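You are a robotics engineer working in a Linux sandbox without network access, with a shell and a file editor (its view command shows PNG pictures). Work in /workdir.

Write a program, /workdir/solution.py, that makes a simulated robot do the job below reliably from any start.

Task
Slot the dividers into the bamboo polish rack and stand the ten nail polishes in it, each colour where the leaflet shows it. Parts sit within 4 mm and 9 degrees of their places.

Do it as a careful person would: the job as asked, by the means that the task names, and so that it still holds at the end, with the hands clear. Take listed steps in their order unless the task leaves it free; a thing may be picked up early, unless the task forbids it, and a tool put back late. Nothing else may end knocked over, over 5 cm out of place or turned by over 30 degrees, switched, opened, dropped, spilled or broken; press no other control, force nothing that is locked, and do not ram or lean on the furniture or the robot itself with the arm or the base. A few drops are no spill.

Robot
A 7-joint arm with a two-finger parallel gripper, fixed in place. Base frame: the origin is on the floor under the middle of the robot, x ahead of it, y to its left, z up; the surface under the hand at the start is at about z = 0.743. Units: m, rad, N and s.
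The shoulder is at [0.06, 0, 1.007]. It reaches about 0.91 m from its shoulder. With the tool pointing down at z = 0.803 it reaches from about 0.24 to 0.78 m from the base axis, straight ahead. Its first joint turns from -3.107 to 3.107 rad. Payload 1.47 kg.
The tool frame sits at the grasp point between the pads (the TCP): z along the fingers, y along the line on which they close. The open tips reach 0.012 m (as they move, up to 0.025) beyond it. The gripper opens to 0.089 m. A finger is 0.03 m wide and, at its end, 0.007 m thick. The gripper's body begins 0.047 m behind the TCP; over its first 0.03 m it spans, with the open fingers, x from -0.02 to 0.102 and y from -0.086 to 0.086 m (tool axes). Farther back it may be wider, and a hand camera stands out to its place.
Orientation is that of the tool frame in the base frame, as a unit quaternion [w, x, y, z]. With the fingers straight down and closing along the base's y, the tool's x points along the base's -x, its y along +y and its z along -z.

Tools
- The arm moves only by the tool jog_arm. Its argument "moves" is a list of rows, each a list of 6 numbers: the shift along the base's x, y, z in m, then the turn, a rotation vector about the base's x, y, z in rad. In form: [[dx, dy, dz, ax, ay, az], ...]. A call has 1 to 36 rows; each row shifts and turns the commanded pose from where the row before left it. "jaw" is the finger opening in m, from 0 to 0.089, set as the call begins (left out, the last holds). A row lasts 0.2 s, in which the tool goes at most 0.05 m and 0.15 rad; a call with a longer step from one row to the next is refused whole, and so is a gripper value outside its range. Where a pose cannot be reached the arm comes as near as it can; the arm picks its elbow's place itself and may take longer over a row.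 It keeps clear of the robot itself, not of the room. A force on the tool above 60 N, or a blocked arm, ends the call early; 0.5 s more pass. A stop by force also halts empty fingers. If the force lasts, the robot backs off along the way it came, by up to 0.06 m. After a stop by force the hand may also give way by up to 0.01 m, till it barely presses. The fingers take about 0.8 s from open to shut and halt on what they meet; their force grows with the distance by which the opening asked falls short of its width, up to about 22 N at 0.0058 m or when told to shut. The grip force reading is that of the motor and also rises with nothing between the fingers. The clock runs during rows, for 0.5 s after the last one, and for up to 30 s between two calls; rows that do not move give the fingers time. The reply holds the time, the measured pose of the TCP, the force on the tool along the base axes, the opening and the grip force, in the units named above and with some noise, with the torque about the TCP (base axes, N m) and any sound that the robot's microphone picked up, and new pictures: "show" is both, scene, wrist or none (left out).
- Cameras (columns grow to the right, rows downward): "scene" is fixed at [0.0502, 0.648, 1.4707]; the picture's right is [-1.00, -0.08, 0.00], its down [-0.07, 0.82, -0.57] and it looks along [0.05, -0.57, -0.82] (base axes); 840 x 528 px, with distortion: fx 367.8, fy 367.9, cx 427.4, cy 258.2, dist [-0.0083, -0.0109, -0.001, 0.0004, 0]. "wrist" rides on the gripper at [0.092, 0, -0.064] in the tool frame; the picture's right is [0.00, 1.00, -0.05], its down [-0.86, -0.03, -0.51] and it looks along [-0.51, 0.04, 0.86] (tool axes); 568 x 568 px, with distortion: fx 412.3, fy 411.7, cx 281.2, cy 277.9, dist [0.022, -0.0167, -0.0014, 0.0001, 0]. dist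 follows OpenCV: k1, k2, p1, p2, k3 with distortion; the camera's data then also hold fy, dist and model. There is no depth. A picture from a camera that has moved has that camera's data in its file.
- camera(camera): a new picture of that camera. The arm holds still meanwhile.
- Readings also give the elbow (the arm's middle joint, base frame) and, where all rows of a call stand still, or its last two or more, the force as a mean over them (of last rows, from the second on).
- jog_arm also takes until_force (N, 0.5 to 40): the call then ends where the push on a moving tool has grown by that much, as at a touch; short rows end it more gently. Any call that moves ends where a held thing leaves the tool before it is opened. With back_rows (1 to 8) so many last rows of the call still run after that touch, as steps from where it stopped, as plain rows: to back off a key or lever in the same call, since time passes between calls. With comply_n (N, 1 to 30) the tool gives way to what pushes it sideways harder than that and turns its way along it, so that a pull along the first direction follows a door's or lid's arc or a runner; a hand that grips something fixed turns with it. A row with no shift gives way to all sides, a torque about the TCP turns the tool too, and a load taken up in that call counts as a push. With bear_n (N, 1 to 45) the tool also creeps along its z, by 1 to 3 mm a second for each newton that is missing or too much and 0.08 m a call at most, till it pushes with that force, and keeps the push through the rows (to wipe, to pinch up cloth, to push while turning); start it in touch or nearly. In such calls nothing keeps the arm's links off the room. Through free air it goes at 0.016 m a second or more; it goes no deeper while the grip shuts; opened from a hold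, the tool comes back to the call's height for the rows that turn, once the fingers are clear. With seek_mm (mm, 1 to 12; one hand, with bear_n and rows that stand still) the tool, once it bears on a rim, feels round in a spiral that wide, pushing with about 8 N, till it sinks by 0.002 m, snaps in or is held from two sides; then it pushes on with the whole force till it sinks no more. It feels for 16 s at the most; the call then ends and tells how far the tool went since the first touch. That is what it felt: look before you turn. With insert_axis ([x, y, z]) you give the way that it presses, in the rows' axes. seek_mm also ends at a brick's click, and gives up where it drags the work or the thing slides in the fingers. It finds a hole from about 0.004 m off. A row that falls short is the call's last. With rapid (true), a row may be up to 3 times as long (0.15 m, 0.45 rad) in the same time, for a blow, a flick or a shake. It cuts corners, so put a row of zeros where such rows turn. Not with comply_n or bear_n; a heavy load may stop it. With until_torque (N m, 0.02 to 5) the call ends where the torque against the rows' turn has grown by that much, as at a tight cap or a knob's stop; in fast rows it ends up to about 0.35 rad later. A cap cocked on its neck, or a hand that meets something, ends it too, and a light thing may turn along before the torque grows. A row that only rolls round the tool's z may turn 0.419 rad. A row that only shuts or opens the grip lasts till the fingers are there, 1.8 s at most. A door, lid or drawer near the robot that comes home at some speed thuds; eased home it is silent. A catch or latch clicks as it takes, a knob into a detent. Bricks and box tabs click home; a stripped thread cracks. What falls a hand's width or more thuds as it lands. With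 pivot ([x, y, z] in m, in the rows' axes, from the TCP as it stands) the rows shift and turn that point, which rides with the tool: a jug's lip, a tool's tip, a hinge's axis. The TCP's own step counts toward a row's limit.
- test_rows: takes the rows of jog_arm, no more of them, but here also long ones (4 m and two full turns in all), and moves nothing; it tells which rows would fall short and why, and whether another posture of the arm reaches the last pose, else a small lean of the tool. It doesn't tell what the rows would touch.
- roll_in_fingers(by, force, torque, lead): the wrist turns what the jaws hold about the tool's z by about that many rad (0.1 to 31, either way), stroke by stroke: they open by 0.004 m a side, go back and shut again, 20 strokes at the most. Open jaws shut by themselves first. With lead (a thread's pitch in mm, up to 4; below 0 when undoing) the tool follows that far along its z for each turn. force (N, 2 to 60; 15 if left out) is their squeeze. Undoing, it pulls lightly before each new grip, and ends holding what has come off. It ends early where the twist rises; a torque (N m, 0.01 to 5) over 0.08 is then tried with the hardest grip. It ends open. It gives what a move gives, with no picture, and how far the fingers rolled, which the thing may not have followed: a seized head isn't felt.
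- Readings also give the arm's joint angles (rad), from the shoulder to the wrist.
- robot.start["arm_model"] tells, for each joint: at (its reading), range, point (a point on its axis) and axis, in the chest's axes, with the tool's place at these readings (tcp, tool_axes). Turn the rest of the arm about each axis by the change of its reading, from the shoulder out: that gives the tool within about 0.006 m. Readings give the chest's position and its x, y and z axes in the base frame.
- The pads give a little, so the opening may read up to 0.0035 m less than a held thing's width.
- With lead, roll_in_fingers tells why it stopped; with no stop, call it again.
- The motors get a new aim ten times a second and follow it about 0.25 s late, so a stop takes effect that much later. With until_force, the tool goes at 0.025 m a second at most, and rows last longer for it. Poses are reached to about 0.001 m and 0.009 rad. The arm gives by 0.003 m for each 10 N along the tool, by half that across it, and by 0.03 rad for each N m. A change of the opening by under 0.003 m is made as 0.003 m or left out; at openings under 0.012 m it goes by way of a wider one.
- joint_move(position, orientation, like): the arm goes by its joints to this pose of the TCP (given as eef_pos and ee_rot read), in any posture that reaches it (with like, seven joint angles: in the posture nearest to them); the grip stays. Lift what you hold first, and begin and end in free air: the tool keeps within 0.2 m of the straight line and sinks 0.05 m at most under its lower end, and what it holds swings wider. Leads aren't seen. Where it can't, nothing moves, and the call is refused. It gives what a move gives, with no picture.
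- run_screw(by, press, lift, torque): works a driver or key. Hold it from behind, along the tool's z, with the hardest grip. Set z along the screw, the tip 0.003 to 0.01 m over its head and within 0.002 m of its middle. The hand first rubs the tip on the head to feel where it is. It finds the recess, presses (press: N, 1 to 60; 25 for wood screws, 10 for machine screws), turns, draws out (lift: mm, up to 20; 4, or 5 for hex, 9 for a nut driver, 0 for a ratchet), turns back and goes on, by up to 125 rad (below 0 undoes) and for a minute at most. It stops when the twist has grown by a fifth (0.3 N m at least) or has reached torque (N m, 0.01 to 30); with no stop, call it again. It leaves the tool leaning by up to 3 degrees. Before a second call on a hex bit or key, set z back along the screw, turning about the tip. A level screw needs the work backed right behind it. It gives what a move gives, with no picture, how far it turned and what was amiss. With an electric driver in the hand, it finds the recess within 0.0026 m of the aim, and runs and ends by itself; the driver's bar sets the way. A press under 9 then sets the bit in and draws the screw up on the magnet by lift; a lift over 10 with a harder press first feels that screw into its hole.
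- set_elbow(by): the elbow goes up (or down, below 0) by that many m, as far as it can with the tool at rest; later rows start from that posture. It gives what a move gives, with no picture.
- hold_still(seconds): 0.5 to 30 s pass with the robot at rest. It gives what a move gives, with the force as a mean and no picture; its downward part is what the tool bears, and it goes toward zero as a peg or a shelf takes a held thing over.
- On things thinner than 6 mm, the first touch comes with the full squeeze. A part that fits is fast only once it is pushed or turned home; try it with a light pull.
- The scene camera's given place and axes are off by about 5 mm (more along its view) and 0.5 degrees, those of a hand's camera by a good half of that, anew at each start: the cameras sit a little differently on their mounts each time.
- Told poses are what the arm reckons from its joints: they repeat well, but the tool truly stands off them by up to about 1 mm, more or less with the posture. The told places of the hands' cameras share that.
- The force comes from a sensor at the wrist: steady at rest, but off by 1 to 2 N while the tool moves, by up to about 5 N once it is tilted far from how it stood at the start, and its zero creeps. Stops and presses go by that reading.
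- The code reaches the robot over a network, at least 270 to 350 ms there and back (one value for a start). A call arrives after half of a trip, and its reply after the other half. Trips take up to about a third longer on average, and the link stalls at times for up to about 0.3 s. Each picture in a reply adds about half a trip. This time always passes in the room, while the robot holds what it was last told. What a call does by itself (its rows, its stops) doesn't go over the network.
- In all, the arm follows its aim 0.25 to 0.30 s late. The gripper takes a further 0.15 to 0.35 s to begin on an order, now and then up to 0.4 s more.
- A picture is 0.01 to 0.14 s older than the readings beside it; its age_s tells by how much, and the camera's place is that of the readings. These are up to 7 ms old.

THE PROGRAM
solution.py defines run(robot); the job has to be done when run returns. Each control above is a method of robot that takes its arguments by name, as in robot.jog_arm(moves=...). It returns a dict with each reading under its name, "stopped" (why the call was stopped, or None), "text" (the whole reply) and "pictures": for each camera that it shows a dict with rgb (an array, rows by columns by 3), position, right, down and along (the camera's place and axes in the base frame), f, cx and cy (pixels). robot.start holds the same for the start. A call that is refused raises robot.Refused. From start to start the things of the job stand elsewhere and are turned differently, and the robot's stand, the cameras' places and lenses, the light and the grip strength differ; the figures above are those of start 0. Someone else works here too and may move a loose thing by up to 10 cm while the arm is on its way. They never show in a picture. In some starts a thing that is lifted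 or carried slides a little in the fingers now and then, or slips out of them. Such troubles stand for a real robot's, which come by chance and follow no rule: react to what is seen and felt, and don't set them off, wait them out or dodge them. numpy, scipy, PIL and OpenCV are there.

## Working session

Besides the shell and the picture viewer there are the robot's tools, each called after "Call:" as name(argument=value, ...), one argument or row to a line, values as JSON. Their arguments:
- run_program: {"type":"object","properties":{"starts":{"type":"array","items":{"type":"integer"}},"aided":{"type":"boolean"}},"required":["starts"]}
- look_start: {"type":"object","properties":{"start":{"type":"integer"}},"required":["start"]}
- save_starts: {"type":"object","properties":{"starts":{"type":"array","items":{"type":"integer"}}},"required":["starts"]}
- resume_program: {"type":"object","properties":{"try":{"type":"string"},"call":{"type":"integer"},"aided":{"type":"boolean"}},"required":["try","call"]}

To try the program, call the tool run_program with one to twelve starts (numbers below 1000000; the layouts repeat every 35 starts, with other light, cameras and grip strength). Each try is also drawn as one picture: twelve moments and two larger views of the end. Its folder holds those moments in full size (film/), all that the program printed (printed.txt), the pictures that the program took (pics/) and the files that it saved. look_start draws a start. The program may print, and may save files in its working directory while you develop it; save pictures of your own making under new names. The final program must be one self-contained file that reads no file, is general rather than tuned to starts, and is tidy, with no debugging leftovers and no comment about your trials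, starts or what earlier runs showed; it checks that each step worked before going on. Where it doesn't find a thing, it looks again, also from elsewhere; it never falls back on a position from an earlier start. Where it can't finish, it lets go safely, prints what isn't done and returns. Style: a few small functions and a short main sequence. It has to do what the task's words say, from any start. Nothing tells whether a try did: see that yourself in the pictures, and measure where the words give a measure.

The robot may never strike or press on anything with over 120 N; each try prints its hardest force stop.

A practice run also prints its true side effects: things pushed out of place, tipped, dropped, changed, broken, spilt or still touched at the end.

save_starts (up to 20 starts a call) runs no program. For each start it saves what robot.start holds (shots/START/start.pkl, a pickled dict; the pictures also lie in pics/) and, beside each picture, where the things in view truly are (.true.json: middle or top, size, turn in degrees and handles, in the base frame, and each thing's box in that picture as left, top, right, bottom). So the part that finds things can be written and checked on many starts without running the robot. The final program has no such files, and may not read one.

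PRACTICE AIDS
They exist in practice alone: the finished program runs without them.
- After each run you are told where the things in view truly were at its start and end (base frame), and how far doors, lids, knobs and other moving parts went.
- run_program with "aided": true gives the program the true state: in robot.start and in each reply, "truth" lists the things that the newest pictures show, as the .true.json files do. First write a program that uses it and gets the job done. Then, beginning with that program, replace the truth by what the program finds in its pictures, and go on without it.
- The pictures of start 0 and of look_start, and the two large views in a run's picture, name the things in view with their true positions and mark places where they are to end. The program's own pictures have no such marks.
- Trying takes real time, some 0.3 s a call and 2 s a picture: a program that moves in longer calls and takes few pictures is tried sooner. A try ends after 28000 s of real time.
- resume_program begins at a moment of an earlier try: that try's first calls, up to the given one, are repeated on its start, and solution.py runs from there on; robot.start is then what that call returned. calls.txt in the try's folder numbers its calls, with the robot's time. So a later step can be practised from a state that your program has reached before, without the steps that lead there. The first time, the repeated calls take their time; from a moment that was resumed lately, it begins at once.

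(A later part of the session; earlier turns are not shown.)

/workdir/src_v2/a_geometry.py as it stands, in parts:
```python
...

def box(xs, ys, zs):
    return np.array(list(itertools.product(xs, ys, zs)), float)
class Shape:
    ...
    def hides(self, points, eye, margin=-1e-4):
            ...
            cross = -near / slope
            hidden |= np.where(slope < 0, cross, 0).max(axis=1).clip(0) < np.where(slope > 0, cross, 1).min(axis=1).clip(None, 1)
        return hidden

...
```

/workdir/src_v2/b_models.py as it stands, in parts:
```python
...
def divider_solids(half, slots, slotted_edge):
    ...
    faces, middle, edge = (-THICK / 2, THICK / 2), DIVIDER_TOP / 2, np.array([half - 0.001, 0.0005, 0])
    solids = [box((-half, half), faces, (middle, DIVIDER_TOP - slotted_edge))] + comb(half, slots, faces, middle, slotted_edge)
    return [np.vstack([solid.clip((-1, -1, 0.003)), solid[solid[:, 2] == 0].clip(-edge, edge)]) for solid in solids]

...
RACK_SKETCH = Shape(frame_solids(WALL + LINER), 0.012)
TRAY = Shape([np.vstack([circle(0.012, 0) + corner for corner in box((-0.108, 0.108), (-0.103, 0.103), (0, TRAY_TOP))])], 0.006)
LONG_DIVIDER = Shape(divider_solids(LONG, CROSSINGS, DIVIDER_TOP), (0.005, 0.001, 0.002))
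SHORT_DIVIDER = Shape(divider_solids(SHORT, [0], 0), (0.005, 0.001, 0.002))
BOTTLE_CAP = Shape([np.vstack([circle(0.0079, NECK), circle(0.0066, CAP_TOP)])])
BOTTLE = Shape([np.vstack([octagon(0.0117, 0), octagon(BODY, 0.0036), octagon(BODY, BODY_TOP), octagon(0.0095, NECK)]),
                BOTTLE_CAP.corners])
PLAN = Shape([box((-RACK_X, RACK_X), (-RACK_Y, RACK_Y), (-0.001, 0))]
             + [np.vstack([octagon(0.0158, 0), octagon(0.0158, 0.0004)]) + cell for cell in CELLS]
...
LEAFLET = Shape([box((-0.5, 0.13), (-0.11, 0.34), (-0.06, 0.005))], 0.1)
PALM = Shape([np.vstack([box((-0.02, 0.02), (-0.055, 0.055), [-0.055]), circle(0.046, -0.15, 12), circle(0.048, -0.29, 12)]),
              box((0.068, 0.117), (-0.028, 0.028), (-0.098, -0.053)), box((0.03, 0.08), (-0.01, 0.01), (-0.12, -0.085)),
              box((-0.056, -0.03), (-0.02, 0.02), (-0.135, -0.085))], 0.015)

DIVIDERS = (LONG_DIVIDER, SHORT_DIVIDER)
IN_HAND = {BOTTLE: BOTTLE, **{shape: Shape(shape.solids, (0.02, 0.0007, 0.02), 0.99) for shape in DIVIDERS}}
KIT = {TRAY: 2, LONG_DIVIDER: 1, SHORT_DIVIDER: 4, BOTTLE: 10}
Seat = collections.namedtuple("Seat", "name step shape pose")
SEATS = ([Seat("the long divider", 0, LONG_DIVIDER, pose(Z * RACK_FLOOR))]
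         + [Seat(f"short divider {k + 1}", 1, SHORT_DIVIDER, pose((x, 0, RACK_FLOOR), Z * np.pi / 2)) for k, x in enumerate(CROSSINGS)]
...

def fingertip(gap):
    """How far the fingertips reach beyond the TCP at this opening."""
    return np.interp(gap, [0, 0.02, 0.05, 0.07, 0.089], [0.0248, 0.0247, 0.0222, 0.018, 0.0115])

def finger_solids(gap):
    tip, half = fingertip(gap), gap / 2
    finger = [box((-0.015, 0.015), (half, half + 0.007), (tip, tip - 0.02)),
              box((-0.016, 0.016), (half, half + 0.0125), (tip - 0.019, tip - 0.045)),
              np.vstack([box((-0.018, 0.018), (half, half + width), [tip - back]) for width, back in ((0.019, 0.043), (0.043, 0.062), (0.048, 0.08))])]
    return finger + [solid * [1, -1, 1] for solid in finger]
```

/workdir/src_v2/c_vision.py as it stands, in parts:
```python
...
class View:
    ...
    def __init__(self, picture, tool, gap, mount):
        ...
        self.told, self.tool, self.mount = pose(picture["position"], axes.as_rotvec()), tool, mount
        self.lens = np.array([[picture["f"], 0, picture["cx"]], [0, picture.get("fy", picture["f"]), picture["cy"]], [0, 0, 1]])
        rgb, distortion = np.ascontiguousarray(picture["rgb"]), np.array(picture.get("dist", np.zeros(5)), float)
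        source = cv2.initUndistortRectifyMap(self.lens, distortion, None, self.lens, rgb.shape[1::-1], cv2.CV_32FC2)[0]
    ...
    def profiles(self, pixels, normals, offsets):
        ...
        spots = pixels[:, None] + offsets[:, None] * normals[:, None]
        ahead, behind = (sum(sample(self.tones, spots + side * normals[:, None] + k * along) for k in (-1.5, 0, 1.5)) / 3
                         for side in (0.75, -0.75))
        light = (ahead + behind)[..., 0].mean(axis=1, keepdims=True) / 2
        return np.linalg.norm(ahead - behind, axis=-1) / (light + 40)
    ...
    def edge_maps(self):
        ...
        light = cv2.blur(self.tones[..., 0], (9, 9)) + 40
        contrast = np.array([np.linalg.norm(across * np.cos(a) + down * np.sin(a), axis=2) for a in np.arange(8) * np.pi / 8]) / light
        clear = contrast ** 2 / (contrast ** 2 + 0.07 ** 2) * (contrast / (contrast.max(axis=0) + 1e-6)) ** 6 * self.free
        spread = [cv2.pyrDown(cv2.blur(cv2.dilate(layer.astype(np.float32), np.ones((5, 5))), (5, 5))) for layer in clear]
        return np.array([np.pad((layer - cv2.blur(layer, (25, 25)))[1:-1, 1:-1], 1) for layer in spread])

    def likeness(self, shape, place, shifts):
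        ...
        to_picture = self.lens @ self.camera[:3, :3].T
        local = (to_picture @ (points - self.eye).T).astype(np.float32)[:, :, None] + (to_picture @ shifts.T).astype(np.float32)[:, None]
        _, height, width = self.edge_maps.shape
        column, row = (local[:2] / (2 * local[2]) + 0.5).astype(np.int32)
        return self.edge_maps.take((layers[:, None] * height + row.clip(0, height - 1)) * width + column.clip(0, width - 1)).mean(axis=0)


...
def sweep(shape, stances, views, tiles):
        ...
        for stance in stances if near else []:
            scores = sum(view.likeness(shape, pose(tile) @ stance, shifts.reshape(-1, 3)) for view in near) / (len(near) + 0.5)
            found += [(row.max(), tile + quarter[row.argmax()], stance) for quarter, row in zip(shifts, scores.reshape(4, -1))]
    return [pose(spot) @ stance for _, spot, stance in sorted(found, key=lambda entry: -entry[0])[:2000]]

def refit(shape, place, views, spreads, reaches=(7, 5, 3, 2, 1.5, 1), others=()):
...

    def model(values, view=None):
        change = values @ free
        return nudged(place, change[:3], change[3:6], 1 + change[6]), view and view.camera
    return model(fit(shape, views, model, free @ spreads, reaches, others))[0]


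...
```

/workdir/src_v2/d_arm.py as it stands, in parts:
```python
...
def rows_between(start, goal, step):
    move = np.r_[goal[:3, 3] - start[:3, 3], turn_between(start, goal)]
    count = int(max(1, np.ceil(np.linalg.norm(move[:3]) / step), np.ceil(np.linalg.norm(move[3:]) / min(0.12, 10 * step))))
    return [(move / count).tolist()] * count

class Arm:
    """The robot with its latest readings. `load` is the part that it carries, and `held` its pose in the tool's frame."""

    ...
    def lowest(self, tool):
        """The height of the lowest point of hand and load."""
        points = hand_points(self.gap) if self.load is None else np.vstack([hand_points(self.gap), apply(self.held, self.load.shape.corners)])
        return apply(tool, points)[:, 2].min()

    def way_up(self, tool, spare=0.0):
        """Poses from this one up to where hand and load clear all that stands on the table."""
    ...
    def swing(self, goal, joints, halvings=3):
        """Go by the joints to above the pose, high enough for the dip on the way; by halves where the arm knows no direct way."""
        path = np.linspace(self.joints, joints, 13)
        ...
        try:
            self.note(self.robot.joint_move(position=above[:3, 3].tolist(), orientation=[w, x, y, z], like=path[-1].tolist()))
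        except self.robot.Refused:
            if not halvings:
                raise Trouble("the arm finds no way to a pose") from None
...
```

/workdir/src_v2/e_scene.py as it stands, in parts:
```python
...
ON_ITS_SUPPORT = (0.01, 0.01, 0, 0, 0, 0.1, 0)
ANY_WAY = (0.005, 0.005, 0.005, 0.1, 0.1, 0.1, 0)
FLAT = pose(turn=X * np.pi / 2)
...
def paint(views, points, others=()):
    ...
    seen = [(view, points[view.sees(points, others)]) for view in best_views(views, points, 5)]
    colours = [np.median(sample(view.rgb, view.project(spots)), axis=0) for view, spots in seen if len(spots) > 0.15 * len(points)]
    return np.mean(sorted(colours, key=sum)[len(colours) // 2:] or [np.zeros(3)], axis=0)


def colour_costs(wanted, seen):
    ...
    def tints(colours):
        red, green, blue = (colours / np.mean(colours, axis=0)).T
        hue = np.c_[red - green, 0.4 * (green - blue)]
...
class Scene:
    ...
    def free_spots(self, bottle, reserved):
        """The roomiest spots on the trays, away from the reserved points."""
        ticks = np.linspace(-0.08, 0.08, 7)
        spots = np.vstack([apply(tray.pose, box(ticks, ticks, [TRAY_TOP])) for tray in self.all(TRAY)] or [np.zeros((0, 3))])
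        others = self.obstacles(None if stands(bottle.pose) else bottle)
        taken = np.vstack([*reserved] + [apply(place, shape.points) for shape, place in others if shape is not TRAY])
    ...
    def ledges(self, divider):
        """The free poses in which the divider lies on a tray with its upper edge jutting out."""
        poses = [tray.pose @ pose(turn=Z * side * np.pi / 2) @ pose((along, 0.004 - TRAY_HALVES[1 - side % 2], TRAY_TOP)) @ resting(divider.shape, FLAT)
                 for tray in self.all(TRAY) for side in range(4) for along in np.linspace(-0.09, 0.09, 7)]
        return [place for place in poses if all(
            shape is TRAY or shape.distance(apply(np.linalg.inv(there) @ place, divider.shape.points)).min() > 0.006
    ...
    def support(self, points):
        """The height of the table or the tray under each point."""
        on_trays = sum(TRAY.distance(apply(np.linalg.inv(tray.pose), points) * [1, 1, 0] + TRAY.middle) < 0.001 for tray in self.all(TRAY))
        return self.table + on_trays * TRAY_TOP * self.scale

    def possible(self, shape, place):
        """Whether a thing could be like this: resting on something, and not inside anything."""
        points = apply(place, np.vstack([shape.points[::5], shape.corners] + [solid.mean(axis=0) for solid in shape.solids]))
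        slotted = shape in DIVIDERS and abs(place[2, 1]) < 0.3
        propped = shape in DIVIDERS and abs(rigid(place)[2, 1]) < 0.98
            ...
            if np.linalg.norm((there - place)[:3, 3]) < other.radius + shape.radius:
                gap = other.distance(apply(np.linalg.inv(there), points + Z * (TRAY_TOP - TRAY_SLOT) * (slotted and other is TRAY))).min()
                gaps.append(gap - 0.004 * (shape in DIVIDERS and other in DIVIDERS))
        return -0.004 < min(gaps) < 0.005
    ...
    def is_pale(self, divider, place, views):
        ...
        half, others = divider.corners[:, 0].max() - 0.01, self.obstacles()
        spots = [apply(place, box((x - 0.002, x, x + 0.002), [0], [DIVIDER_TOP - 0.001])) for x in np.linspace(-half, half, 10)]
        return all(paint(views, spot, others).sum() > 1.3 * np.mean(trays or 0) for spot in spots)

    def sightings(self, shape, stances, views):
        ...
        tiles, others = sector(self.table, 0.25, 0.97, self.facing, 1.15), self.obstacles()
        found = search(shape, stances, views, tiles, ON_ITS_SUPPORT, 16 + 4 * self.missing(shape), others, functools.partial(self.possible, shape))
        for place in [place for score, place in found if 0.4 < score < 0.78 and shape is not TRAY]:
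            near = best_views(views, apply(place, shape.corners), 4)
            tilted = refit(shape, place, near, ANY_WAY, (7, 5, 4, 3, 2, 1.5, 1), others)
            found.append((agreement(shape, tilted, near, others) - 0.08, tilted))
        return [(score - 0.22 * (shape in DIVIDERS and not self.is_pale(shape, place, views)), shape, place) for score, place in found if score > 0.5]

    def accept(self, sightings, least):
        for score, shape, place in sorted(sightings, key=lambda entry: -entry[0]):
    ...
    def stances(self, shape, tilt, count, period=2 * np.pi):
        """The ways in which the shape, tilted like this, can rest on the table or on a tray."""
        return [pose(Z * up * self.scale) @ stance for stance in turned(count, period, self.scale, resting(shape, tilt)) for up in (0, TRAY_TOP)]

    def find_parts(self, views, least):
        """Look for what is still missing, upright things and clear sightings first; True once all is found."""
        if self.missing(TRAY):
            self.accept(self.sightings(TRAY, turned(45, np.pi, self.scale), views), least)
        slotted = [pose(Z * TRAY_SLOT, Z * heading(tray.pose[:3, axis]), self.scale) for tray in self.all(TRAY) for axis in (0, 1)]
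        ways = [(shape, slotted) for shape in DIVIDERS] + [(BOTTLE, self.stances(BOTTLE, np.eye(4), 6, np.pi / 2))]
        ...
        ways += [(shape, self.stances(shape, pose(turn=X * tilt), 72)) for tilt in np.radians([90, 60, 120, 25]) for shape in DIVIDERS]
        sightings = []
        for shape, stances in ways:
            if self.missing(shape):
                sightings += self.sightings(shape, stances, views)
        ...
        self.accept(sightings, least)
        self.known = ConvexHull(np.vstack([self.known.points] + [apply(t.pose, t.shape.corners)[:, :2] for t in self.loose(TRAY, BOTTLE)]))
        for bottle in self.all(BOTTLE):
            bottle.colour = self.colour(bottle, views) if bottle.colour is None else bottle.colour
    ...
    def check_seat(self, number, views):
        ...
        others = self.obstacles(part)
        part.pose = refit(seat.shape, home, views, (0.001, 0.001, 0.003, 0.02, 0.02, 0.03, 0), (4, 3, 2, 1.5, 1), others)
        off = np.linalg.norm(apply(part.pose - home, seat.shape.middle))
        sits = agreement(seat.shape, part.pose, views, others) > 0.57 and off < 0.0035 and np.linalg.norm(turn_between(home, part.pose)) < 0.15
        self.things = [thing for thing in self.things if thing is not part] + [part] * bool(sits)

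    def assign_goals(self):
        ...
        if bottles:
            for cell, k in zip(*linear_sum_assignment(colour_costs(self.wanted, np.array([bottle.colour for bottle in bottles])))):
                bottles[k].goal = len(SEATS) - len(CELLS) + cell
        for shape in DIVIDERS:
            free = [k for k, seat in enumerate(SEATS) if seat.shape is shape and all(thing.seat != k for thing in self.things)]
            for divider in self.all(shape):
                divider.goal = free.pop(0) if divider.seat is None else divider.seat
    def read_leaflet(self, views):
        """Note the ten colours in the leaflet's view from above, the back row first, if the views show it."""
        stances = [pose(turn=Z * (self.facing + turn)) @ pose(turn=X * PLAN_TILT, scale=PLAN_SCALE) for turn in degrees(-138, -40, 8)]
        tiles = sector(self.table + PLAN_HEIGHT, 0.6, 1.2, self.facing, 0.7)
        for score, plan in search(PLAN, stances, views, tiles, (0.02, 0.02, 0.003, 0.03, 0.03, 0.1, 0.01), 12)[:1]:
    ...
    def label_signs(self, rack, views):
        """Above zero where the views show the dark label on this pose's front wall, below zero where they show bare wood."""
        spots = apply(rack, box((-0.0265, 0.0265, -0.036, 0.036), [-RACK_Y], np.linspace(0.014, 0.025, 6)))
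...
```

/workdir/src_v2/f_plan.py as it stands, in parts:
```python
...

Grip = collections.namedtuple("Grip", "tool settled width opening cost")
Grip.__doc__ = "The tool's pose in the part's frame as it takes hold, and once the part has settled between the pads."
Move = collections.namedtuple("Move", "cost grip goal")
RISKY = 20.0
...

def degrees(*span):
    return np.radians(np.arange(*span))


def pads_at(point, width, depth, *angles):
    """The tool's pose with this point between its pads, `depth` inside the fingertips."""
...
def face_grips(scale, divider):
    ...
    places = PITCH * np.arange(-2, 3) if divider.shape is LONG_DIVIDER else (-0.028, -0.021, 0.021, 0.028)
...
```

```bash
cd /workdir/tmp && cat > tidy1.py <<'E'
from ed import edit
edit('../src/a_geometry.py',
("""            hidden |= np.where(slope < 0, cross, 0).max(axis=1).clip(0) < np.where(slope > 0, cross, 1).min(axis=1).clip(None, 1)
""","""            enters, leaves = np.where(slope < 0, cross, 0).max(axis=1), np.where(slope > 0, cross, 1).min(axis=1)
            hidden |= enters.clip(0) < leaves.clip(None, 1)
"""))
edit('../src/b_models.py',
("""    solids = [box((-half, half), faces, (middle, DIVIDER_TOP - slotted_edge))] + comb(half, slots, faces, middle, slotted_edge)
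""","""    spine = box((-half, half), faces, (middle, DIVIDER_TOP - slotted_edge))
    solids = [spine] + comb(half, slots, faces, middle, slotted_edge)
"""),
("""TRAY = Shape([np.vstack([circle(0.012, 0) + corner for corner in box((-0.108, 0.108), (-0.103, 0.103), (0, TRAY_TOP))])], 0.006)
""","""TRAY = Shape([np.vstack([circle(0.012, 0) + corner
                         for corner in box((-0.108, 0.108), (-0.103, 0.103), (0, TRAY_TOP))])], 0.006)
"""),
("""BOTTLE = Shape([np.vstack([octagon(0.0117, 0), octagon(BODY, 0.0036), octagon(BODY, BODY_TOP), octagon(0.0095, NECK)]),
                BOTTLE_CAP.corners])
""","""BOTTLE = Shape([np.vstack([octagon(0.0117, 0), octagon(BODY, 0.0036), octagon(BODY, BODY_TOP), octagon(0.0095, NECK)]),
                BOTTLE_CAP.corners])
"""),
(("PALM = Shape(","\nDIVIDERS ="),"""PALM = Shape([np.vstack([box((-0.02, 0.02), (-0.055, 0.055), [-0.055]),
                         circle(0.046, -0.15, 12), circle(0.048, -0.29, 12)]),
              box((0.068, 0.117), (-0.028, 0.028), (-0.098, -0.053)),
              box((0.03, 0.08), (-0.01, 0.01), (-0.12, -0.085)),
              box((-0.056, -0.03), (-0.02, 0.02), (-0.135, -0.085))], 0.015)
"""),
(("SEATS = (","\n\ndef fingertip"),"""SEATS = [Seat("the long divider", 0, LONG_DIVIDER, pose(Z * RACK_FLOOR))]
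SEATS += [Seat(f"short divider {k + 1}", 1, SHORT_DIVIDER, pose((x, 0, RACK_FLOOR), Z * np.pi / 2))
          for k, x in enumerate(CROSSINGS)]
SEATS += [Seat(f"{('back', 'front')[k // 5]} row polish {k % 5 + 1}", 2 + k // 5, BOTTLE, pose(cell + Z * RACK_FLOOR))
          for k, cell in enumerate(CELLS)]
"""),
("""    tip, half = fingertip(gap), gap / 2
""","""    tip, half, knuckle = fingertip(gap), gap / 2, ((0.019, 0.043), (0.043, 0.062), (0.048, 0.08))
"""),
("for width, back in ((0.019, 0.043), (0.043, 0.062), (0.048, 0.08))])]","for width, back in knuckle])]"),
)
edit('../src/c_vision.py',
("""        self.lens = np.array([[picture["f"], 0, picture["cx"]], [0, picture.get("fy", picture["f"]), picture["cy"]], [0, 0, 1]])
""","""        fx, fy = picture["f"], picture.get("fy", picture["f"])
        self.lens = np.array([[fx, 0, picture["cx"]], [0, fy, picture["cy"]], [0, 0, 1]])
"""),
("""        ahead, behind = (sum(sample(self.tones, spots + side * normals[:, None] + k * along) for k in (-1.5, 0, 1.5)) / 3
                         for side in (0.75, -0.75))
""","""        ahead, behind = (sum(sample(self.tones, spots + side + k * along) for k in (-1.5, 0, 1.5)) / 3
                         for side in (0.75 * normals[:, None], -0.75 * normals[:, None]))
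"""),
(("        contrast = np.array([np.linalg.norm(across","        return np.array([np.pad((layer"),
"""        contrast = np.array([np.linalg.norm(across * np.cos(angle) + down * np.sin(angle), axis=2) / light
                             for angle in np.arange(8) * np.pi / 8])
        leading = (contrast / (contrast.max(axis=0) + 1e-6)) ** 6
        clear = (contrast ** 2 / (contrast ** 2 + 0.07 ** 2) * leading * self.free).astype(np.float32)
        spread = [cv2.pyrDown(cv2.blur(cv2.dilate(layer, np.ones((5, 5))), (5, 5))) for layer in clear]
"""),
(("        local = (to_picture @ (points","        _, height, width"),
"""        rays, moves = ((to_picture @ vectors.T).astype(np.float32) for vectors in (points - self.eye, shifts))
        local = rays[:, :, None] + moves[:, None]
"""),
("""        return self.edge_maps.take((layers[:, None] * height + row.clip(0, height - 1)) * width + column.clip(0, width - 1)).mean(axis=0)
""","""        cells = (layers[:, None] * height + row.clip(0, height - 1)) * width + column.clip(0, width - 1)
        return self.edge_maps.take(cells).mean(axis=0)
"""),
(("            scores = sum(view.likeness","    return [pose(spot) @ stance"),
"""            total = sum(view.likeness(shape, pose(tile) @ stance, shifts.reshape(-1, 3)) for view in near)
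            scores = total.reshape(4, -1) / (len(near) + 0.5)
            found += [(row.max(), tile + quarter[row.argmax()], stance) for quarter, row in zip(shifts, scores)]
"""),
("""    def model(values, view=None):
        change = values @ free
        return nudged(place, change[:3], change[3:6], 1 + change[6]), view and view.camera
    return model(fit(shape, views, model, free @ spreads, reaches, others))[0]
""","""    def changed(values):
        change = values @ free
        return nudged(place, change[:3], change[3:6], 1 + change[6])
    return changed(fit(shape, views, lambda x, view: (changed(x), view.camera), free @ spreads, reaches, others))
"""),
)
edit('../src/d_arm.py',
("""    count = int(max(1, np.ceil(np.linalg.norm(move[:3]) / step), np.ceil(np.linalg.norm(move[3:]) / min(0.12, 10 * step))))
""","""    count = int(np.ceil(max(1, np.linalg.norm(move[:3]) / step, np.linalg.norm(move[3:]) / min(0.12, 10 * step))))
"""),
('''"""The robot with its latest readings. `load` is the part that it carries, and `held` its pose in the tool's frame."""''',
 '''"""The robot and its latest readings. `load` is the part that it carries, `held` its pose in the tool's frame."""'''),
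("""        points = hand_points(self.gap) if self.load is None else np.vstack([hand_points(self.gap), apply(self.held, self.load.shape.corners)])
""","""        points = hand_points(self.gap)
        if self.load is not None:
            points = np.vstack([points, apply(self.held, self.load.shape.corners)])
"""),
('''"""Go by the joints to above the pose, high enough for the dip on the way; by halves where the arm knows no direct way."""''',
 '''"""Go by the joints to above the pose, high enough for the dip on the way, and by halves if need be."""'''),
("""            self.note(self.robot.joint_move(position=above[:3, 3].tolist(), orientation=[w, x, y, z], like=path[-1].tolist()))
""","""            self.note(self.robot.joint_move(position=above[:3, 3].tolist(), orientation=[w, x, y, z],
                                            like=path[-1].tolist()))
"""),
)
edit('../src/e_scene.py',
("""    colours = [np.median(sample(view.rgb, view.project(spots)), axis=0) for view, spots in seen if len(spots) > 0.15 * len(points)]
""","""    colours = [np.median(sample(view.rgb, view.project(spots)), axis=0)
               for view, spots in seen if len(spots) > 0.15 * len(points)]
"""),
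("""        ticks = np.linspace(-0.08, 0.08, 7)
        spots = np.vstack([apply(tray.pose, box(ticks, ticks, [TRAY_TOP])) for tray in self.all(TRAY)] or [np.zeros((0, 3))])
""","""        grid = box(np.linspace(-0.08, 0.08, 7), np.linspace(-0.08, 0.08, 7), [TRAY_TOP])
        spots = np.reshape([apply(tray.pose, grid) for tray in self.all(TRAY)], (-1, 3))
"""),
(("        poses = [tray.pose @ pose(turn=Z * side","        return [place for place in poses"),
"""        flat = resting(divider.shape, FLAT)
        edges = [pose(turn=Z * side * np.pi / 2) @ pose((along, 0.004 - TRAY_HALVES[1 - side % 2], TRAY_TOP))
                 for side in range(4) for along in np.linspace(-0.09, 0.09, 7)]
        poses = [tray.pose @ edge @ flat for tray in self.all(TRAY) for edge in edges]
"""),
("""        on_trays = sum(TRAY.distance(apply(np.linalg.inv(tray.pose), points) * [1, 1, 0] + TRAY.middle) < 0.001 for tray in self.all(TRAY))
""","""        on_trays = sum(TRAY.distance(apply(np.linalg.inv(tray.pose), points) * [1, 1, 0] + TRAY.middle) < 0.001
                       for tray in self.all(TRAY))
"""),
("""        points = apply(place, np.vstack([shape.points[::5], shape.corners] + [solid.mean(axis=0) for solid in shape.solids]))
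""","""        middles = [solid.mean(axis=0) for solid in shape.solids]
        points = apply(place, np.vstack([shape.points[::5], shape.corners, *middles]))
"""),
("""                gap = other.distance(apply(np.linalg.inv(there), points + Z * (TRAY_TOP - TRAY_SLOT) * (slotted and other is TRAY))).min()
""","""                sunk = TRAY_TOP - TRAY_SLOT if slotted and other is TRAY else 0
                gap = other.distance(apply(np.linalg.inv(there), points + Z * sunk)).min()
"""),
("""        spots = [apply(place, box((x - 0.002, x, x + 0.002), [0], [DIVIDER_TOP - 0.001])) for x in np.linspace(-half, half, 10)]
        return all(paint(views, spot, others).sum() > 1.3 * np.mean(trays or 0) for spot in spots)
""","""        spots = [box((x - 0.002, x, x + 0.002), [0], [DIVIDER_TOP - 0.001]) for x in np.linspace(-half, half, 10)]
        return all(paint(views, apply(place, spot), others).sum() > 1.3 * np.mean(trays or 0) for spot in spots)
"""),
("""        found = search(shape, stances, views, tiles, ON_ITS_SUPPORT, 16 + 4 * self.missing(shape), others, functools.partial(self.possible, shape))
""","""        found = search(shape, stances, views, tiles, ON_ITS_SUPPORT, 16 + 4 * self.missing(shape), others,
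                       functools.partial(self.possible, shape))
"""),
("""        return [(score - 0.22 * (shape in DIVIDERS and not self.is_pale(shape, place, views)), shape, place) for score, place in found if score > 0.5]
""","""        return [(score - 0.22 * (shape in DIVIDERS and not self.is_pale(shape, place, views)), shape, place)
                for score, place in found if score > 0.5]
"""),
("""        return [pose(Z * up * self.scale) @ stance for stance in turned(count, period, self.scale, resting(shape, tilt)) for up in (0, TRAY_TOP)]
""","""        on_table = turned(count, period, self.scale, resting(shape, tilt))
        return [pose(Z * up * self.scale) @ stance for stance in on_table for up in (0, TRAY_TOP)]
"""),
(("        slotted = [pose(Z * TRAY_SLOT","        sightings = []"),""),
("""        for shape, stances in ways:
""","""        for shape, stances in self.ways_to_rest():
"""),
("""    def find_parts(self, views, least):
""",'''    def ways_to_rest(self):
        """The stances of each kind of part, the usual ones first."""
        slotted = [pose(Z * TRAY_SLOT, Z * heading(tray.pose[:3, axis]), self.scale)
                   for tray in self.all(TRAY) for axis in (0, 1)]
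        ways = [(shape, slotted) for shape in DIVIDERS] + [(BOTTLE, self.stances(BOTTLE, np.eye(4), 6, np.pi / 2))]
        ways += [(BOTTLE, self.stances(BOTTLE, FLAT @ pose(turn=Z * roll), 30)) for roll in (0, np.pi / 4)]
        return ways + [(shape, self.stances(shape, pose(turn=X * tilt), 72))
                       for tilt in np.radians([90, 60, 120, 25]) for shape in DIVIDERS]

    def find_parts(self, views, least):
'''),
("""        self.known = ConvexHull(np.vstack([self.known.points] + [apply(t.pose, t.shape.corners)[:, :2] for t in self.loose(TRAY, BOTTLE)]))
""","""        footprints = [apply(thing.pose, thing.shape.corners)[:, :2] for thing in self.loose(TRAY, BOTTLE)]
        self.known = ConvexHull(np.vstack([self.known.points, *footprints]))
"""),
(("        part.pose = refit(seat.shape, home","        self.things = [thing for thing in self.things if thing is not part]"),
"""        part.pose = refit(seat.shape, home, views, IN_ITS_SEAT, (4, 3, 2, 1.5, 1), others)
        off, askew = np.linalg.norm([apply(part.pose - home, seat.shape.middle), turn_between(home, part.pose)], axis=1)
        sits = agreement(seat.shape, part.pose, views, others) > 0.57 and off < 0.0035 and askew < 0.15
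"""),
("""ANY_WAY =""","""IN_ITS_SEAT = (0.001, 0.001, 0.003, 0.02, 0.02, 0.03, 0)
ANY_WAY ="""),
("""            for cell, k in zip(*linear_sum_assignment(colour_costs(self.wanted, np.array([bottle.colour for bottle in bottles])))):
""","""            costs = colour_costs(self.wanted, np.array([bottle.colour for bottle in bottles]))
            for cell, k in zip(*linear_sum_assignment(costs)):
"""),
("""        for shape in DIVIDERS:
            free = [k for k, seat in enumerate(SEATS) if seat.shape is shape and all(thing.seat != k for thing in self.things)]
""","""        taken = {thing.seat for thing in self.things}
        for shape in DIVIDERS:
            free = [k for k, seat in enumerate(SEATS) if seat.shape is shape and k not in taken]
"""),
("""        stances = [pose(turn=Z * (self.facing + turn)) @ pose(turn=X * PLAN_TILT, scale=PLAN_SCALE) for turn in degrees(-138, -40, 8)]
""","""        propped = pose(turn=X * PLAN_TILT, scale=PLAN_SCALE)
        stances = [pose(turn=Z * (self.facing + turn)) @ propped for turn in degrees(-138, -40, 8)]
"""),
('''"""Above zero where the views show the dark label on this pose's front wall, below zero where they show bare wood."""''',
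 '''"""Above zero if the views show the dark label on this pose's front wall, below zero if they show wood."""'''),
)
edit('../src/f_plan.py',
(("    leans, sides = (degrees(-20, 50, 5)","\n\ndef crowding"),'''    if stands(divider.pose):
        leans, sides, side_cost = degrees(-20, 50, 5), degrees(-12, 13, 1.5), 15
    else:
        leans, sides, side_cost = degrees(-20, 30, 10), degrees(-36, 37, 6), 2
    for along, facing, lean, side in itertools.product(places, (0, np.pi), leans, sides):
        point = np.array([along * scale, 0, DIVIDER_TOP * scale - 0.005])
        depth = 0.007 - 0.008 * abs(np.sin(lean)) - 0.003 * abs(side)
        tool, settled = (pads_at(point, THICK, depth, facing, lean, across) for across in (side, 0))
        yield Grip(tool, settled, THICK * scale, 0.014, 1.5 * abs(lean) + 12 * abs(along) + side_cost * abs(side))


def lying_holds(scene, part):
    """Where a part that lies can be held: across it, or from end to end."""
    def hold(point, across, sides, cost, width=None):
        across = unit(across * [1, 1, 0])
        width = width or np.ptp(apply(part.pose, part.shape.corners) @ across)
        return apply(part.pose, point), heading(across) + np.pi / 2, width, sides, cost
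    axis, middle = part.pose[:3, 2 if part.shape is BOTTLE else 0], part.shape.middle
    aside, cap = np.cross(Z, axis), CAP * scene.scale
    if part.shape is BOTTLE:
        return [hold(middle, axis, [0], 2.0),
                hold(Z * 0.024, aside, [0], 0.0),
                hold(Z * 0.008, aside, degrees(-10, 11, 10), 3.0),
                hold(Z * 0.061, aside, degrees(-36, 37, 12), 0.5, cap),
                hold(Z * 0.072, aside, degrees(-36, 37, 12), 4.0, cap)]
    return ([hold(middle + Z * 0.012 * k, axis, [0], 2.0 + abs(k)) for k in (-1, 0, 1)]
            + [hold(middle + X * 0.6 * k * part.shape.corners[:, 0].max(), aside, [0], abs(k)) for k in (-1, 0, 1)])


def lying_grips(scene, part):
    """Grips from above on a part that lies, with the fingers just clear of what it lies on."""
    holds, leans = lying_holds(scene, part), np.r_[degrees(-20, 40, 10), degrees(40, 61, 5)]
    for (point, facing, width, sides, cost), back, lean in itertools.product(holds, (0, np.pi), leans):
        for side in sides if width < OPEN - 0.004 else []:
            tool, opening = pads_at(point, width, 0.009, facing + back, lean, side), min(OPEN, width + 0.011)
            fingers = apply(tool, np.vstack([finger_points(round(gap, 3)) for gap in (width, opening)]))
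            rise = max(0, np.max(scene.support(fingers) - fingers[:, 2]) + 0.0025)
            tool = np.linalg.inv(rigid(part.pose)) @ nudged(tool, way_out(tool) * rise / np.cos(side))
            if fingers[:, 2].min() + rise < point[2] + 0.003:
                yield Grip(tool, tool, width, opening, cost + 0.5 * abs(lean) + 4 * abs(side) + 100 * rise)
'''),
(("            cost += 3 * np.clip(1 - gap","\n\ndef strain"),'''            roomy, least = 0.009 if shape in (BOTTLE, LEAFLET) else 0.003, 0.001 if shape is BOTTLE else -0.001
            cost += 3 * np.clip(1 - gap / roomy, 0, 1) ** 2 + RISKY * (gap < least)
    for bump in scene.bumps:
        cost += 5 * (np.linalg.norm((bump - tool)[:3, 3]) < 0.015 and np.linalg.norm(turn_between(bump, tool)) < 0.6)
    heights = hand[:, 2] - scene.table
    return cost + RISKY * (heights.min() < 0.001) + 30 * scene.beyond(hand[heights < 0.14])
'''),
("""    return np.inf if abs(roll) > 2.85 else 25 * max(0, span - 0.61, 0.32 - span) + 0.15 * roll ** 2 + 4 * max(0, 0.5 - bend)
""","""    if abs(roll) > 2.85:
        return np.inf
    return 25 * max(0, span - 0.61, 0.32 - span) + 0.15 * roll ** 2 + 4 * max(0, 0.5 - bend)
"""),
("""                best = min(best, Move(total + crowding(scene, part, tool, grip.opening), grip, goal), key=lambda move: move.cost)
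""","""                best = easier(best, Move(total + crowding(scene, part, tool, grip.opening), grip, goal))
"""),
("""def best_move(""","""def easier(*moves):
    return min(moves, key=lambda move: move.cost)


def best_move("""),
(("    if part.shape is BOTTLE:\n        return best_move(scene, part, cap_grips","def detour"),
"""    if part.shape is BOTTLE:
        goals = [seat @ turn for turn in turned(4, 2 * np.pi, 1)]
        return best_move(scene, part, cap_grips(scene.scale), goals) if stands(part.pose) else NO_MOVE
    ways = list(itertools.product(turned(2, 2 * np.pi, 1), degrees(-6, 7, 1.5)))
    goals = [seat @ turn @ pose(turn=X * tilt) for turn, tilt in ways]
    return best_move(scene, part, face_grips(scene.scale, part), goals, [50 * abs(tilt) for _, tilt in ways])


def move_to_spot(scene, bottle, spots):
    goals = [pose(spot) @ turn for spot in spots for turn in turned(12, 2 * np.pi, scene.scale)]
    return best_move(scene, bottle, bottle_grips(scene, bottle), goals)


"""),
("""    for part.pose in goals:
        move = next_move(scene, part)
""","""    for goal in goals:
        part.pose = goal
        move = next_move(scene, part)
"""),
(("    lying = [pose(spot, Z * (azimuth","    bare, ghost"),
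'''    turns = np.radians([-80, -50, 50, 80])
    lying = [pose(spot, Z * (azimuth(spot) + turn), scene.scale) @ flat for spot in spots for turn in turns]
    return easier(move, detour(scene, part, lying, functools.partial(move_to_spot, spots=spots[:2])))


def room_needed(scene, part):
    """The points near the table that the hand would fill on the part's way to its seat, were no bottle about."""
'''),
("""            points = np.vstack([points] + [apply(rigid(place) @ grip.tool, hand_points(grip.opening)) for place in (ghost.pose, goal)])
""","""            hands = [apply(rigid(place) @ grip.tool, hand_points(grip.opening)) for place in (ghost.pose, goal)]
            points = np.vstack([points, *hands])
"""),
('''def degrees(*span):
    return np.radians(np.arange(*span))


''',''),
('''Grip.__doc__ = "The tool's pose in the part's frame as it takes hold, and once the part has settled between the pads."
''',''),
('''Grip = collections''','''# A grip has the tool's pose in the part's frame as it takes hold, and once the part has settled between the pads.
Grip = collections'''),
)
edit('../src/a_geometry.py',
('''def box(xs''','''def degrees(*span):
    return np.radians(np.arange(*span))


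def box(xs'''))
edit('../src/g_job.py',
("""    return [arm.look_at(middle + 0.04 * level(azimuth(middle) + side), 0.25, np.clip(side, -2.5, 2.5)) for side in sides]
""","""    return [arm.look_at(middle + 0.04 * level(azimuth(middle) + side), 0.25, np.clip(side, -2.5, 2.5))
            for side in sides]
"""),
(("    near = [arm.look_at(around(0.48","\n\ndef find_rack"),
"""    return [arm.look_at(around(radius + shift / 4, scene.facing + turn, scene.table), distance, shift, lean)
            for radius, distance, lean, row in ((0.48, 0.38, 0.4, 1.1 * turns), (0.72, 0.39, 0.55, turns[::-1]))
            for turn in row]
"""),
("""            for score, rack in search(RACK_SKETCH, stances, [view], sector(TABLE, 0.3, 0.85, first + turn, 0.35), (0.01, 0.01, 0, 0, 0, 0.1, 0.05), 10):
""","""            tiles = sector(TABLE, 0.3, 0.85, first + turn, 0.35)
            for score, rack in search(RACK_SKETCH, stances, [view], tiles, (0.01, 0.01, 0, 0, 0, 0.1, 0.05), 10):
"""),
("""    views = [arm.look_at(middle + 0.12 * level(facing + turn), 0.39, lean=lean) for turn, lean in ((1.6, 0.5), (0, 0.75), (-1.6, 0.5))]
""","""    views = [arm.look_at(middle + 0.12 * level(facing + turn), 0.39, lean=lean)
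             for turn, lean in ((1.6, 0.5), (0, 0.75), (-1.6, 0.5))]
"""),
("""    x = fit(RACK, views, model, [0.01] * 3 + [0.05, 0.03] + [0.003] * 3 + [0.005] * 3, (14, 12, 10, 8, 6, 4, 3, 2, 1.5, 1, 1))
""","""    spreads = [0.01] * 3 + [0.05, 0.03] + [0.003] * 3 + [0.005] * 3
    x = fit(RACK, views, model, spreads, (14, 12, 10, 8, 6, 4, 3, 2, 1.5, 1, 1))
"""),
("""    scene.rack = max((scene.rack @ turn for turn in turned(2, 2 * np.pi, 1)), key=lambda way: scene.label_signs(way, views))
""","""    scene.rack = max(scene.rack, scene.rack @ pose(turn=Z * np.pi), key=lambda way: scene.label_signs(way, views))
"""),
(("    views = []\n    for radius, turns in ((0.88","        scene.read_leaflet(views)"),
"""    views, height = [], scene.table + PLAN_HEIGHT
    rows = {0.88: (0.1, -0.1, -0.25), 0.98: (-0.4, -0.15, 0.0, 0.3), 0.78: (0.5, 0.2, -0.05, -0.55)}
    for radius, turns in rows.items():
        views += [arm.look_at(around(radius, scene.facing + turn, height), 0.4, 2.2, 0.35) for turn in turns]
"""),
('''def read_leaflet(arm, scene):
''','''def read_leaflet(arm, scene):
    """Look for the leaflet beyond the rack, more widely each time, until its colours are read."""
'''),
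("""BESIDE = np.array([(0, 0), (0, 0), (2, 0), (-2, 0), (0, 2.5), (0, -2.5), (4, 0), (-4, 0), (1, 1), (-1, -1), (2.5, -2.5), (-2.5, 2.5)]) / 1000
""","""BESIDE = np.array([(0, 0), (0, 0), (2, 0), (-2, 0), (0, 2.5), (0, -2.5),
                   (4, 0), (-4, 0), (1, 1), (-1, -1), (2.5, -2.5), (-2.5, 2.5)]) / 1000
"""),
("""    arm.pinch() if part.shape in DIVIDERS and grip.width > 2 * THICK else arm.jaw(0)
""","""    if part.shape in DIVIDERS and grip.width > 2 * THICK:
        arm.pinch()
    else:
        arm.jaw(0)
"""),
(("def pick(arm","    tool = rigid(part.pose) @ grip.tool\n    arm.approach(tool, 0.035)"),
'''def close_in(arm, scene, part, grip):
    """Bring the open hand over the part, seeing on the way down exactly where it is now."""
    arm.jaw(grip.opening)
    views = []
    for height in (0.11, 0.04):
        arm.approach(rigid(part.pose) @ grip.tool, height)
        views.append(arm.look())
        score, part.pose = relocate(part.shape, part.pose, views, scene.obstacles(part))
        if min(score, agreement(part.shape, part.pose, views[-1:], scene.obstacles(part))) < 0.4:
            raise Trouble("a part is not where it was")


def pick(arm, scene, part, grip):
    """Take the part and lift it off."""
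    close_in(arm, scene, part, grip)
'''),
(("    def fitted(start):","    shape, pads = IN_HAND"),
"""    def fitted(start):
        x = start + fit(shape, [view], lambda x, _: (view.tool @ slid(start + x), view.camera),
                        spreads * [1, 1, 0.5, 0.3, 1], (6, 4, 3, 2, 1.5))
        doubt = 0.012 * np.linalg.norm(x / spreads) + 0.02 * start.any()
        return agreement(shape, view.tool @ slid(x), [view]) - doubt, slid(x)
"""),
("""    starts = [np.r_[-view.tool[2, :3] * slide, turn[:2]] for slide in (0, 0.002, 0.004, 0.007, 0.011, 0.015, 0.019, 0.023) for turn in turns]
""","""    slides = (0, 0.002, 0.004, 0.007, 0.011, 0.015, 0.019, 0.023)
    starts = [np.r_[-view.tool[2, :3] * slide, turn[:2]] for slide in slides for turn in turns]
"""),
(("        gaps = {bottle: BOTTLE.distance","    for thing, reserved in choices"),
"""        bottles = [bottle for bottle in scene.loose(BOTTLE) if bottle is not parts[0] and bottle.moves < 2]
        gaps = {bottle: BOTTLE.distance(apply(np.linalg.inv(bottle.pose), reserved)).min() for bottle in bottles}
        yield from ((bottle, reserved) for bottle in sorted(gaps, key=gaps.get) if gaps[bottle] < 0.02)
"""),
("""    parts = [thing for thing in scene.things if thing.goal not in (None, thing.seat) and SEATS[thing.goal].step == first.step]
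""","""    parts = [thing for thing in scene.things
             if thing.goal not in (None, thing.seat) and SEATS[thing.goal].step == first.step]
"""),
('''def set_aside(arm, scene, part, move):
''','''def set_aside(arm, scene, part, move):
    """Carry the part to a free place and put it down by touch."""
'''),
("""    print("The dividers and the polishes sit in the rack as the leaflet shows." if done else f"Not done ({trouble}): {left or 'the last check'}")""",
"""    if done:
        print("The dividers and the polishes sit in the rack as the leaflet shows.")
    else:
        print(f"Not done ({trouble}): {left or 'the last check'}")"""),
)
E
python3 tidy1.py && cd .. && ./build.sh final && awk 'length>120{print NR": "length}' solution.py; cat tmp/t26.py; cat dev.py
```

```text
built 1309
exec(open('/workdir/dev.py').read())
from multiprocessing import Pool
cv2.setNumThreads(1)
def job(a):
    d,lo,hi=a; m,sc=base(d); V=runviews(d,lo,hi,m)[:16]; sc.follow_rack(V[:4]); t0=time.time()
    T=[t for v in V for t in v.truth or [] if 'centre' in t]
    for n in range(15): sc.check_seat(n,V[:4])
    S=[]; orig=sc.sightings
    def sg(*a):
        r=list(orig(*a)); S.extend(r); return r
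    sc.sightings=sg; ok=sc.find_parts(V,.65)
    def true(shape,p):
        key={BOTTLE:'nail polish',TRAY:'tray',LONG_DIVIDER:'long div',SHORT_DIVIDER:'short div'}[shape]
        return min([np.linalg.norm(apply(p,shape.middle)-t['centre']) for t in T if key in t['name']]+[1])
    out='%s %d %s %.0fs'%(d[-12:],lo,ok,time.time()-t0)
    for nm,shape in (('B',BOTTLE),('S',SHORT_DIVIDER),('L',LONG_DIVIDER)):
        R=sorted([(s,true(shape,p),apply(p,shape.middle)) for s,sh,p in S if sh is shape],key=lambda r:-r[0]); D=[]
        for r in R:
            if all(np.linalg.norm(r[2]-q[2])>.03 for q in D): D.append(r)
        if D: out+=' | %s %d true>=%.2f false<=%.2f'%(nm,sum(r[1]<.006 for r in D),min([r[0] for r in D if r[1]<.006]+[9]),max([r[0] for r in D if r[1]>=.006]+[0]))
    bad=[(round(true(t.shape,t.pose),3)) for t in sc.loose(BOTTLE,*DIVIDERS) if true(t.shape,t.pose)>.005]
    return out+(' BAD %s'%bad if bad else '')
jobs=[]
for d in sorted(glob.glob('runs/01[456]_*')):
    n=[int(l.split()[0]) for l in open(d+'/trace.txt') if ' STOCK' in l or ' stock:' in l]
    seg=[(d,a,b) for a,b in zip(n[::2],n[1::2]) if b-a>40]
    jobs+=seg[:1] if '014' in d else seg[1:2]
with Pool(2) as P:
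    for r in P.imap(job,jobs): print(r,flush=True)
import os
os.environ['OMP_NUM_THREADS']=os.environ['OPENBLAS_NUM_THREADS']='1'
import glob,json,cv2,sys,numpy as np,time,pickle,os
sys.path.insert(0,'/workdir/tmp')
from mont import montage
np.set_printoptions(suppress=True,linewidth=200,precision=3)
for _f in sorted(glob.glob('/workdir/src/[a-y]_*.py')): exec(compile(open(_f).read(),_f,'exec'),globals())
DIRS=sorted(glob.glob('/workdir/runs/00[789]_*'))
DIRS=[d for d in DIRS if os.path.exists(d+'/log.json')]
def load(d,cal=True):
    L=json.load(open(d+'/log.json')); f=sorted(glob.glob(d+'/pics/*wrist.png'))[1:]
    mount=np.eye(4); V=[]; rack=None
    if cal and os.path.exists(d.replace('runs/','tmp/cal_')+'.pkl'): mount,rack=pickle.load(open(d.replace('runs/','tmp/cal_')+'.pkl','rb'))
    for p,l in zip(f,L['log']):
        pic=json.load(open(p[:-3]+'json')); pic['rgb']=cv2.imread(p)[:,:,::-1]
        q=l['rot']; v=View(pic,pose(l['pos'],Rotation.from_quat(q[1:]+q[:1]).as_rotvec()),l['gap'],mount); v.tag=l['tag']; v.q=l['q']; V.append(v)
    return V,L['start'],mount,rack
def true_pose(t,s):
    c=np.array(t['centre'],float); c[2]-=t['size'][2]/2
    return pose(c,Z*np.radians(t['yaw']),s)
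def draw(v,items,zoom=3,crop=True,pad=25,others=(),size=None):
    px=[v.outline(s,p,others)[1] for s,p in items]; al=np.vstack(px)
    lo,hi=np.array([0,0]),np.array(v.rgb.shape[1::-1])
    if crop and len(al):
        c=(al.min(0)+al.max(0))/2; h=(al.max(0)-al.min(0))/2+pad
        if size: h[:]=h.max()
        lo=np.maximum(c-h,0).astype(int); hi=np.minimum(c+h,hi).astype(int)
    if size: zoom=size/(hi-lo).max()
    im=cv2.resize(v.rgb[lo[1]:hi[1],lo[0]:hi[0],::-1],None,fx=zoom,fy=zoom,interpolation=cv2.INTER_CUBIC)
    for p in al: cv2.circle(im,tuple(np.round(((p-lo+.5)*zoom-.5)*16).astype(int).tolist()),14,(255,255,0),-1,cv2.LINE_AA,4)
    return im
os.system('rm -f /workdir/tmp/m.jpg')
def tiles(z,lo,hi,az=0,half=1.4):
    g=box(np.arange(-.4,1.2,TILE),np.arange(-1.1,1.1,TILE),[z]); d=g-SHOULDER; r=np.hypot(d[:,0],d[:,1])
    return g[(r>lo)&(r<hi)&(abs(wrapped(heading(d.T)-az))<half)]
def pol(p): return '%.2f/%.0f'%(np.hypot(p[0]-.06,p[1]),np.degrees(azimuth(p)))
def pics(d):
    f=sorted(glob.glob(d+'/pics/*wrist*.png'),key=lambda p:(int(os.path.basename(p).split('_')[0]),len(p),p))
    return f
def pic(p):
    q=json.load(open(p[:-3]+'json')); q['rgb']=cv2.imread(p)[:,:,::-1]; return q
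def toolof(l): q=l['ee_rot']; return pose(l['eef_pos'],Rotation.from_quat(q[1:]+q[:1]).as_rotvec())
def calls(d):
    J=json.load(open(d+'/calls.json')); f=iter(pics(d)[1:])
    for i,l in enumerate(J['log']):
        l['n']=i+1
        if l['pic']: l['file']=next(f)
    return J
def show(d,lo,hi,cols=3,scale=.75,step=1):
    L=[l for l in calls(d)['log'] if lo<=l['n']<=hi and l['pic']][::step]; ims=[]
    for l in L:
        im=cv2.imread(l['file']); cv2.putText(im,str(l['n']),(5,25),0,.8,(0,255,255),2); ims.append(im)
    montage(ims,cols,'/workdir/tmp/m.jpg',scale)
def listing(d,lo,hi):
    for l in calls(d)['log'][lo-1:hi]:
        print(l['n'],l['call'],l.get('rows'),{k:v for k,v in l.get('args',{}).items() if k in('jaw','until_force')},*[np.array(l[k]) for k in ('eef_pos','ft_force','moment','finger_gap','grip_force') if k in l],(l.get('stopped') or '')[:40])
import re
def runviews(d,lo,hi,mount):
    V=[];last=None
    for l in calls(d)['log']:
        if 'eef_pos' in l: last=l
        if l['pic'] and lo<l['n']<=hi:
            v=View(pic(l['file']),toolof(last),last['finger_gap'],mount); v.n=l['n']; v.truth=l.get('truth'); V.append(v)
    return V
class Replay:
    class Refused(Exception): pass
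    def __init__(s,d): J=calls(d); s.start=J['start']; s.L=J['log']; s.k=0
    def __getattr__(s,name):
        def call(**k):
            l=s.L[s.k]; s.k+=1; assert l['call']==name,(s.k,name,l['call'])
            if 'refused' in l: raise s.Refused(l['refused'])
            return dict(l,pictures={'wrist':pic(l['file'])} if l['pic'] else {})
        return call
def base(d):
    "mount, scene (rack + leaflet) of a run"
    if os.path.exists(d+'/cal.pkl'): m,R,P,W=pickle.load(open(d+'/cal.pkl','rb'))
    else:
        arm=Arm(Replay(d)); sc=measure_rack(arm,find_rack(arm)); read_leaflet(arm,sc)
        m,R,P,W=arm.mount,sc.rack,sc.things[0].pose,sc.wanted; pickle.dump((m,R,P,W),open(d+'/cal.pkl','wb'))
    sc=Scene(R); sc.things.append(Thing(LEAFLET,P)); sc.wanted=W
    return m,sc
def fk(M,q,chest=(0,0,1.007)):
    T=np.eye(4)
    for p,a,d in zip(M['point'],M['axis'],np.subtract(q,M['at'])): T=T@pose(p)@pose(turn=np.multiply(a,d))@pose(np.negative(p))
    E=np.eye(4); E[:3,:3]=np.array(M['tool_axes']).T; E[:3,3]=M['tcp']
    return pose(chest)@T@E
def loadsc(f):
    L=pickle.load(open(f,'rb')); sc=Scene(L[-2]); sc.known=ConvexHull(L[-1])
    for n,p,s,g in L[:-2]:
        t=Thing(globals()[n],p,s); t.goal=g; sc.things.append(t)
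    return sc
def savesc(sc,f): pickle.dump([([k for k,v in globals().items() if v is t.shape][0],t.pose,t.seat,t.goal) for t in sc.things]+[sc.rack,sc.known.points],open(f,'wb'))
def stock(d,lo,hi,least=.64):
    f='/workdir/tmp/sc_%s_%d.pkl'%(os.path.basename(d),lo)
    if not os.path.exists(f):
        m,sc=base(d); V=runviews(d,lo,hi,m); sc.follow_rack(V[:4])
        for n in range(15): sc.check_seat(n,V[:4])
        sc.find_parts(V,least); sc.assign_goals(); savesc(sc,f)
    return loadsc(f)
```

```bash
cd /workdir/tmp && python3 - <<'E'
from ed import edit
edit('../src/e_scene.py',("(colours / np.mean(colours, axis=0)).T","(colours / (np.mean(colours, axis=0) + 1e-6)).T"))
E
cat > replay.py <<'E'
exec(open('/workdir/dev.py').read())
cv2.setNumThreads(1)
class Check(Replay):
    worst=0
    def __getattr__(s,name):
        f=Replay.__getattr__(s,name)
        def call(**k):
            l=s.L[s.k]
            if 'args' in l:
                for a in ('position','jaw'):
                    if a in k: s.worst=max(s.worst,np.abs(np.subtract(k[a],l['args'][a])).max())
                if 'moves' in k and len(k['moves'])!=l['rows']: print('rows differ',s.k,len(k['moves']),l['rows'])
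            return f(**k)
        return call
r=Check(sys.argv[1]); run(r); print(sys.argv[1],r.k,len(r.L),r.worst)
E
cd ..; (python3 tmp/replay.py runs/017_start249 > tmp/r1.txt 2>&1 &) ; python3 tmp/replay.py runs/017_start242; sleep 100; cat tmp/r1.txt
```

```text
The dividers and the polishes sit in the rack as the leaflet shows.
runs/017_start242 498 498 0
The dividers and the polishes sit in the rack as the leaflet shows.
runs/017_start249 713 713 0
```

```bash
cd /workdir && ./build.sh final && rm -rf src_v3 && cp -r src src_v3 && grep -n -i "trace\|open(\|truth\|runs/\|TODO" solution.py
```

```text
built 1309
```

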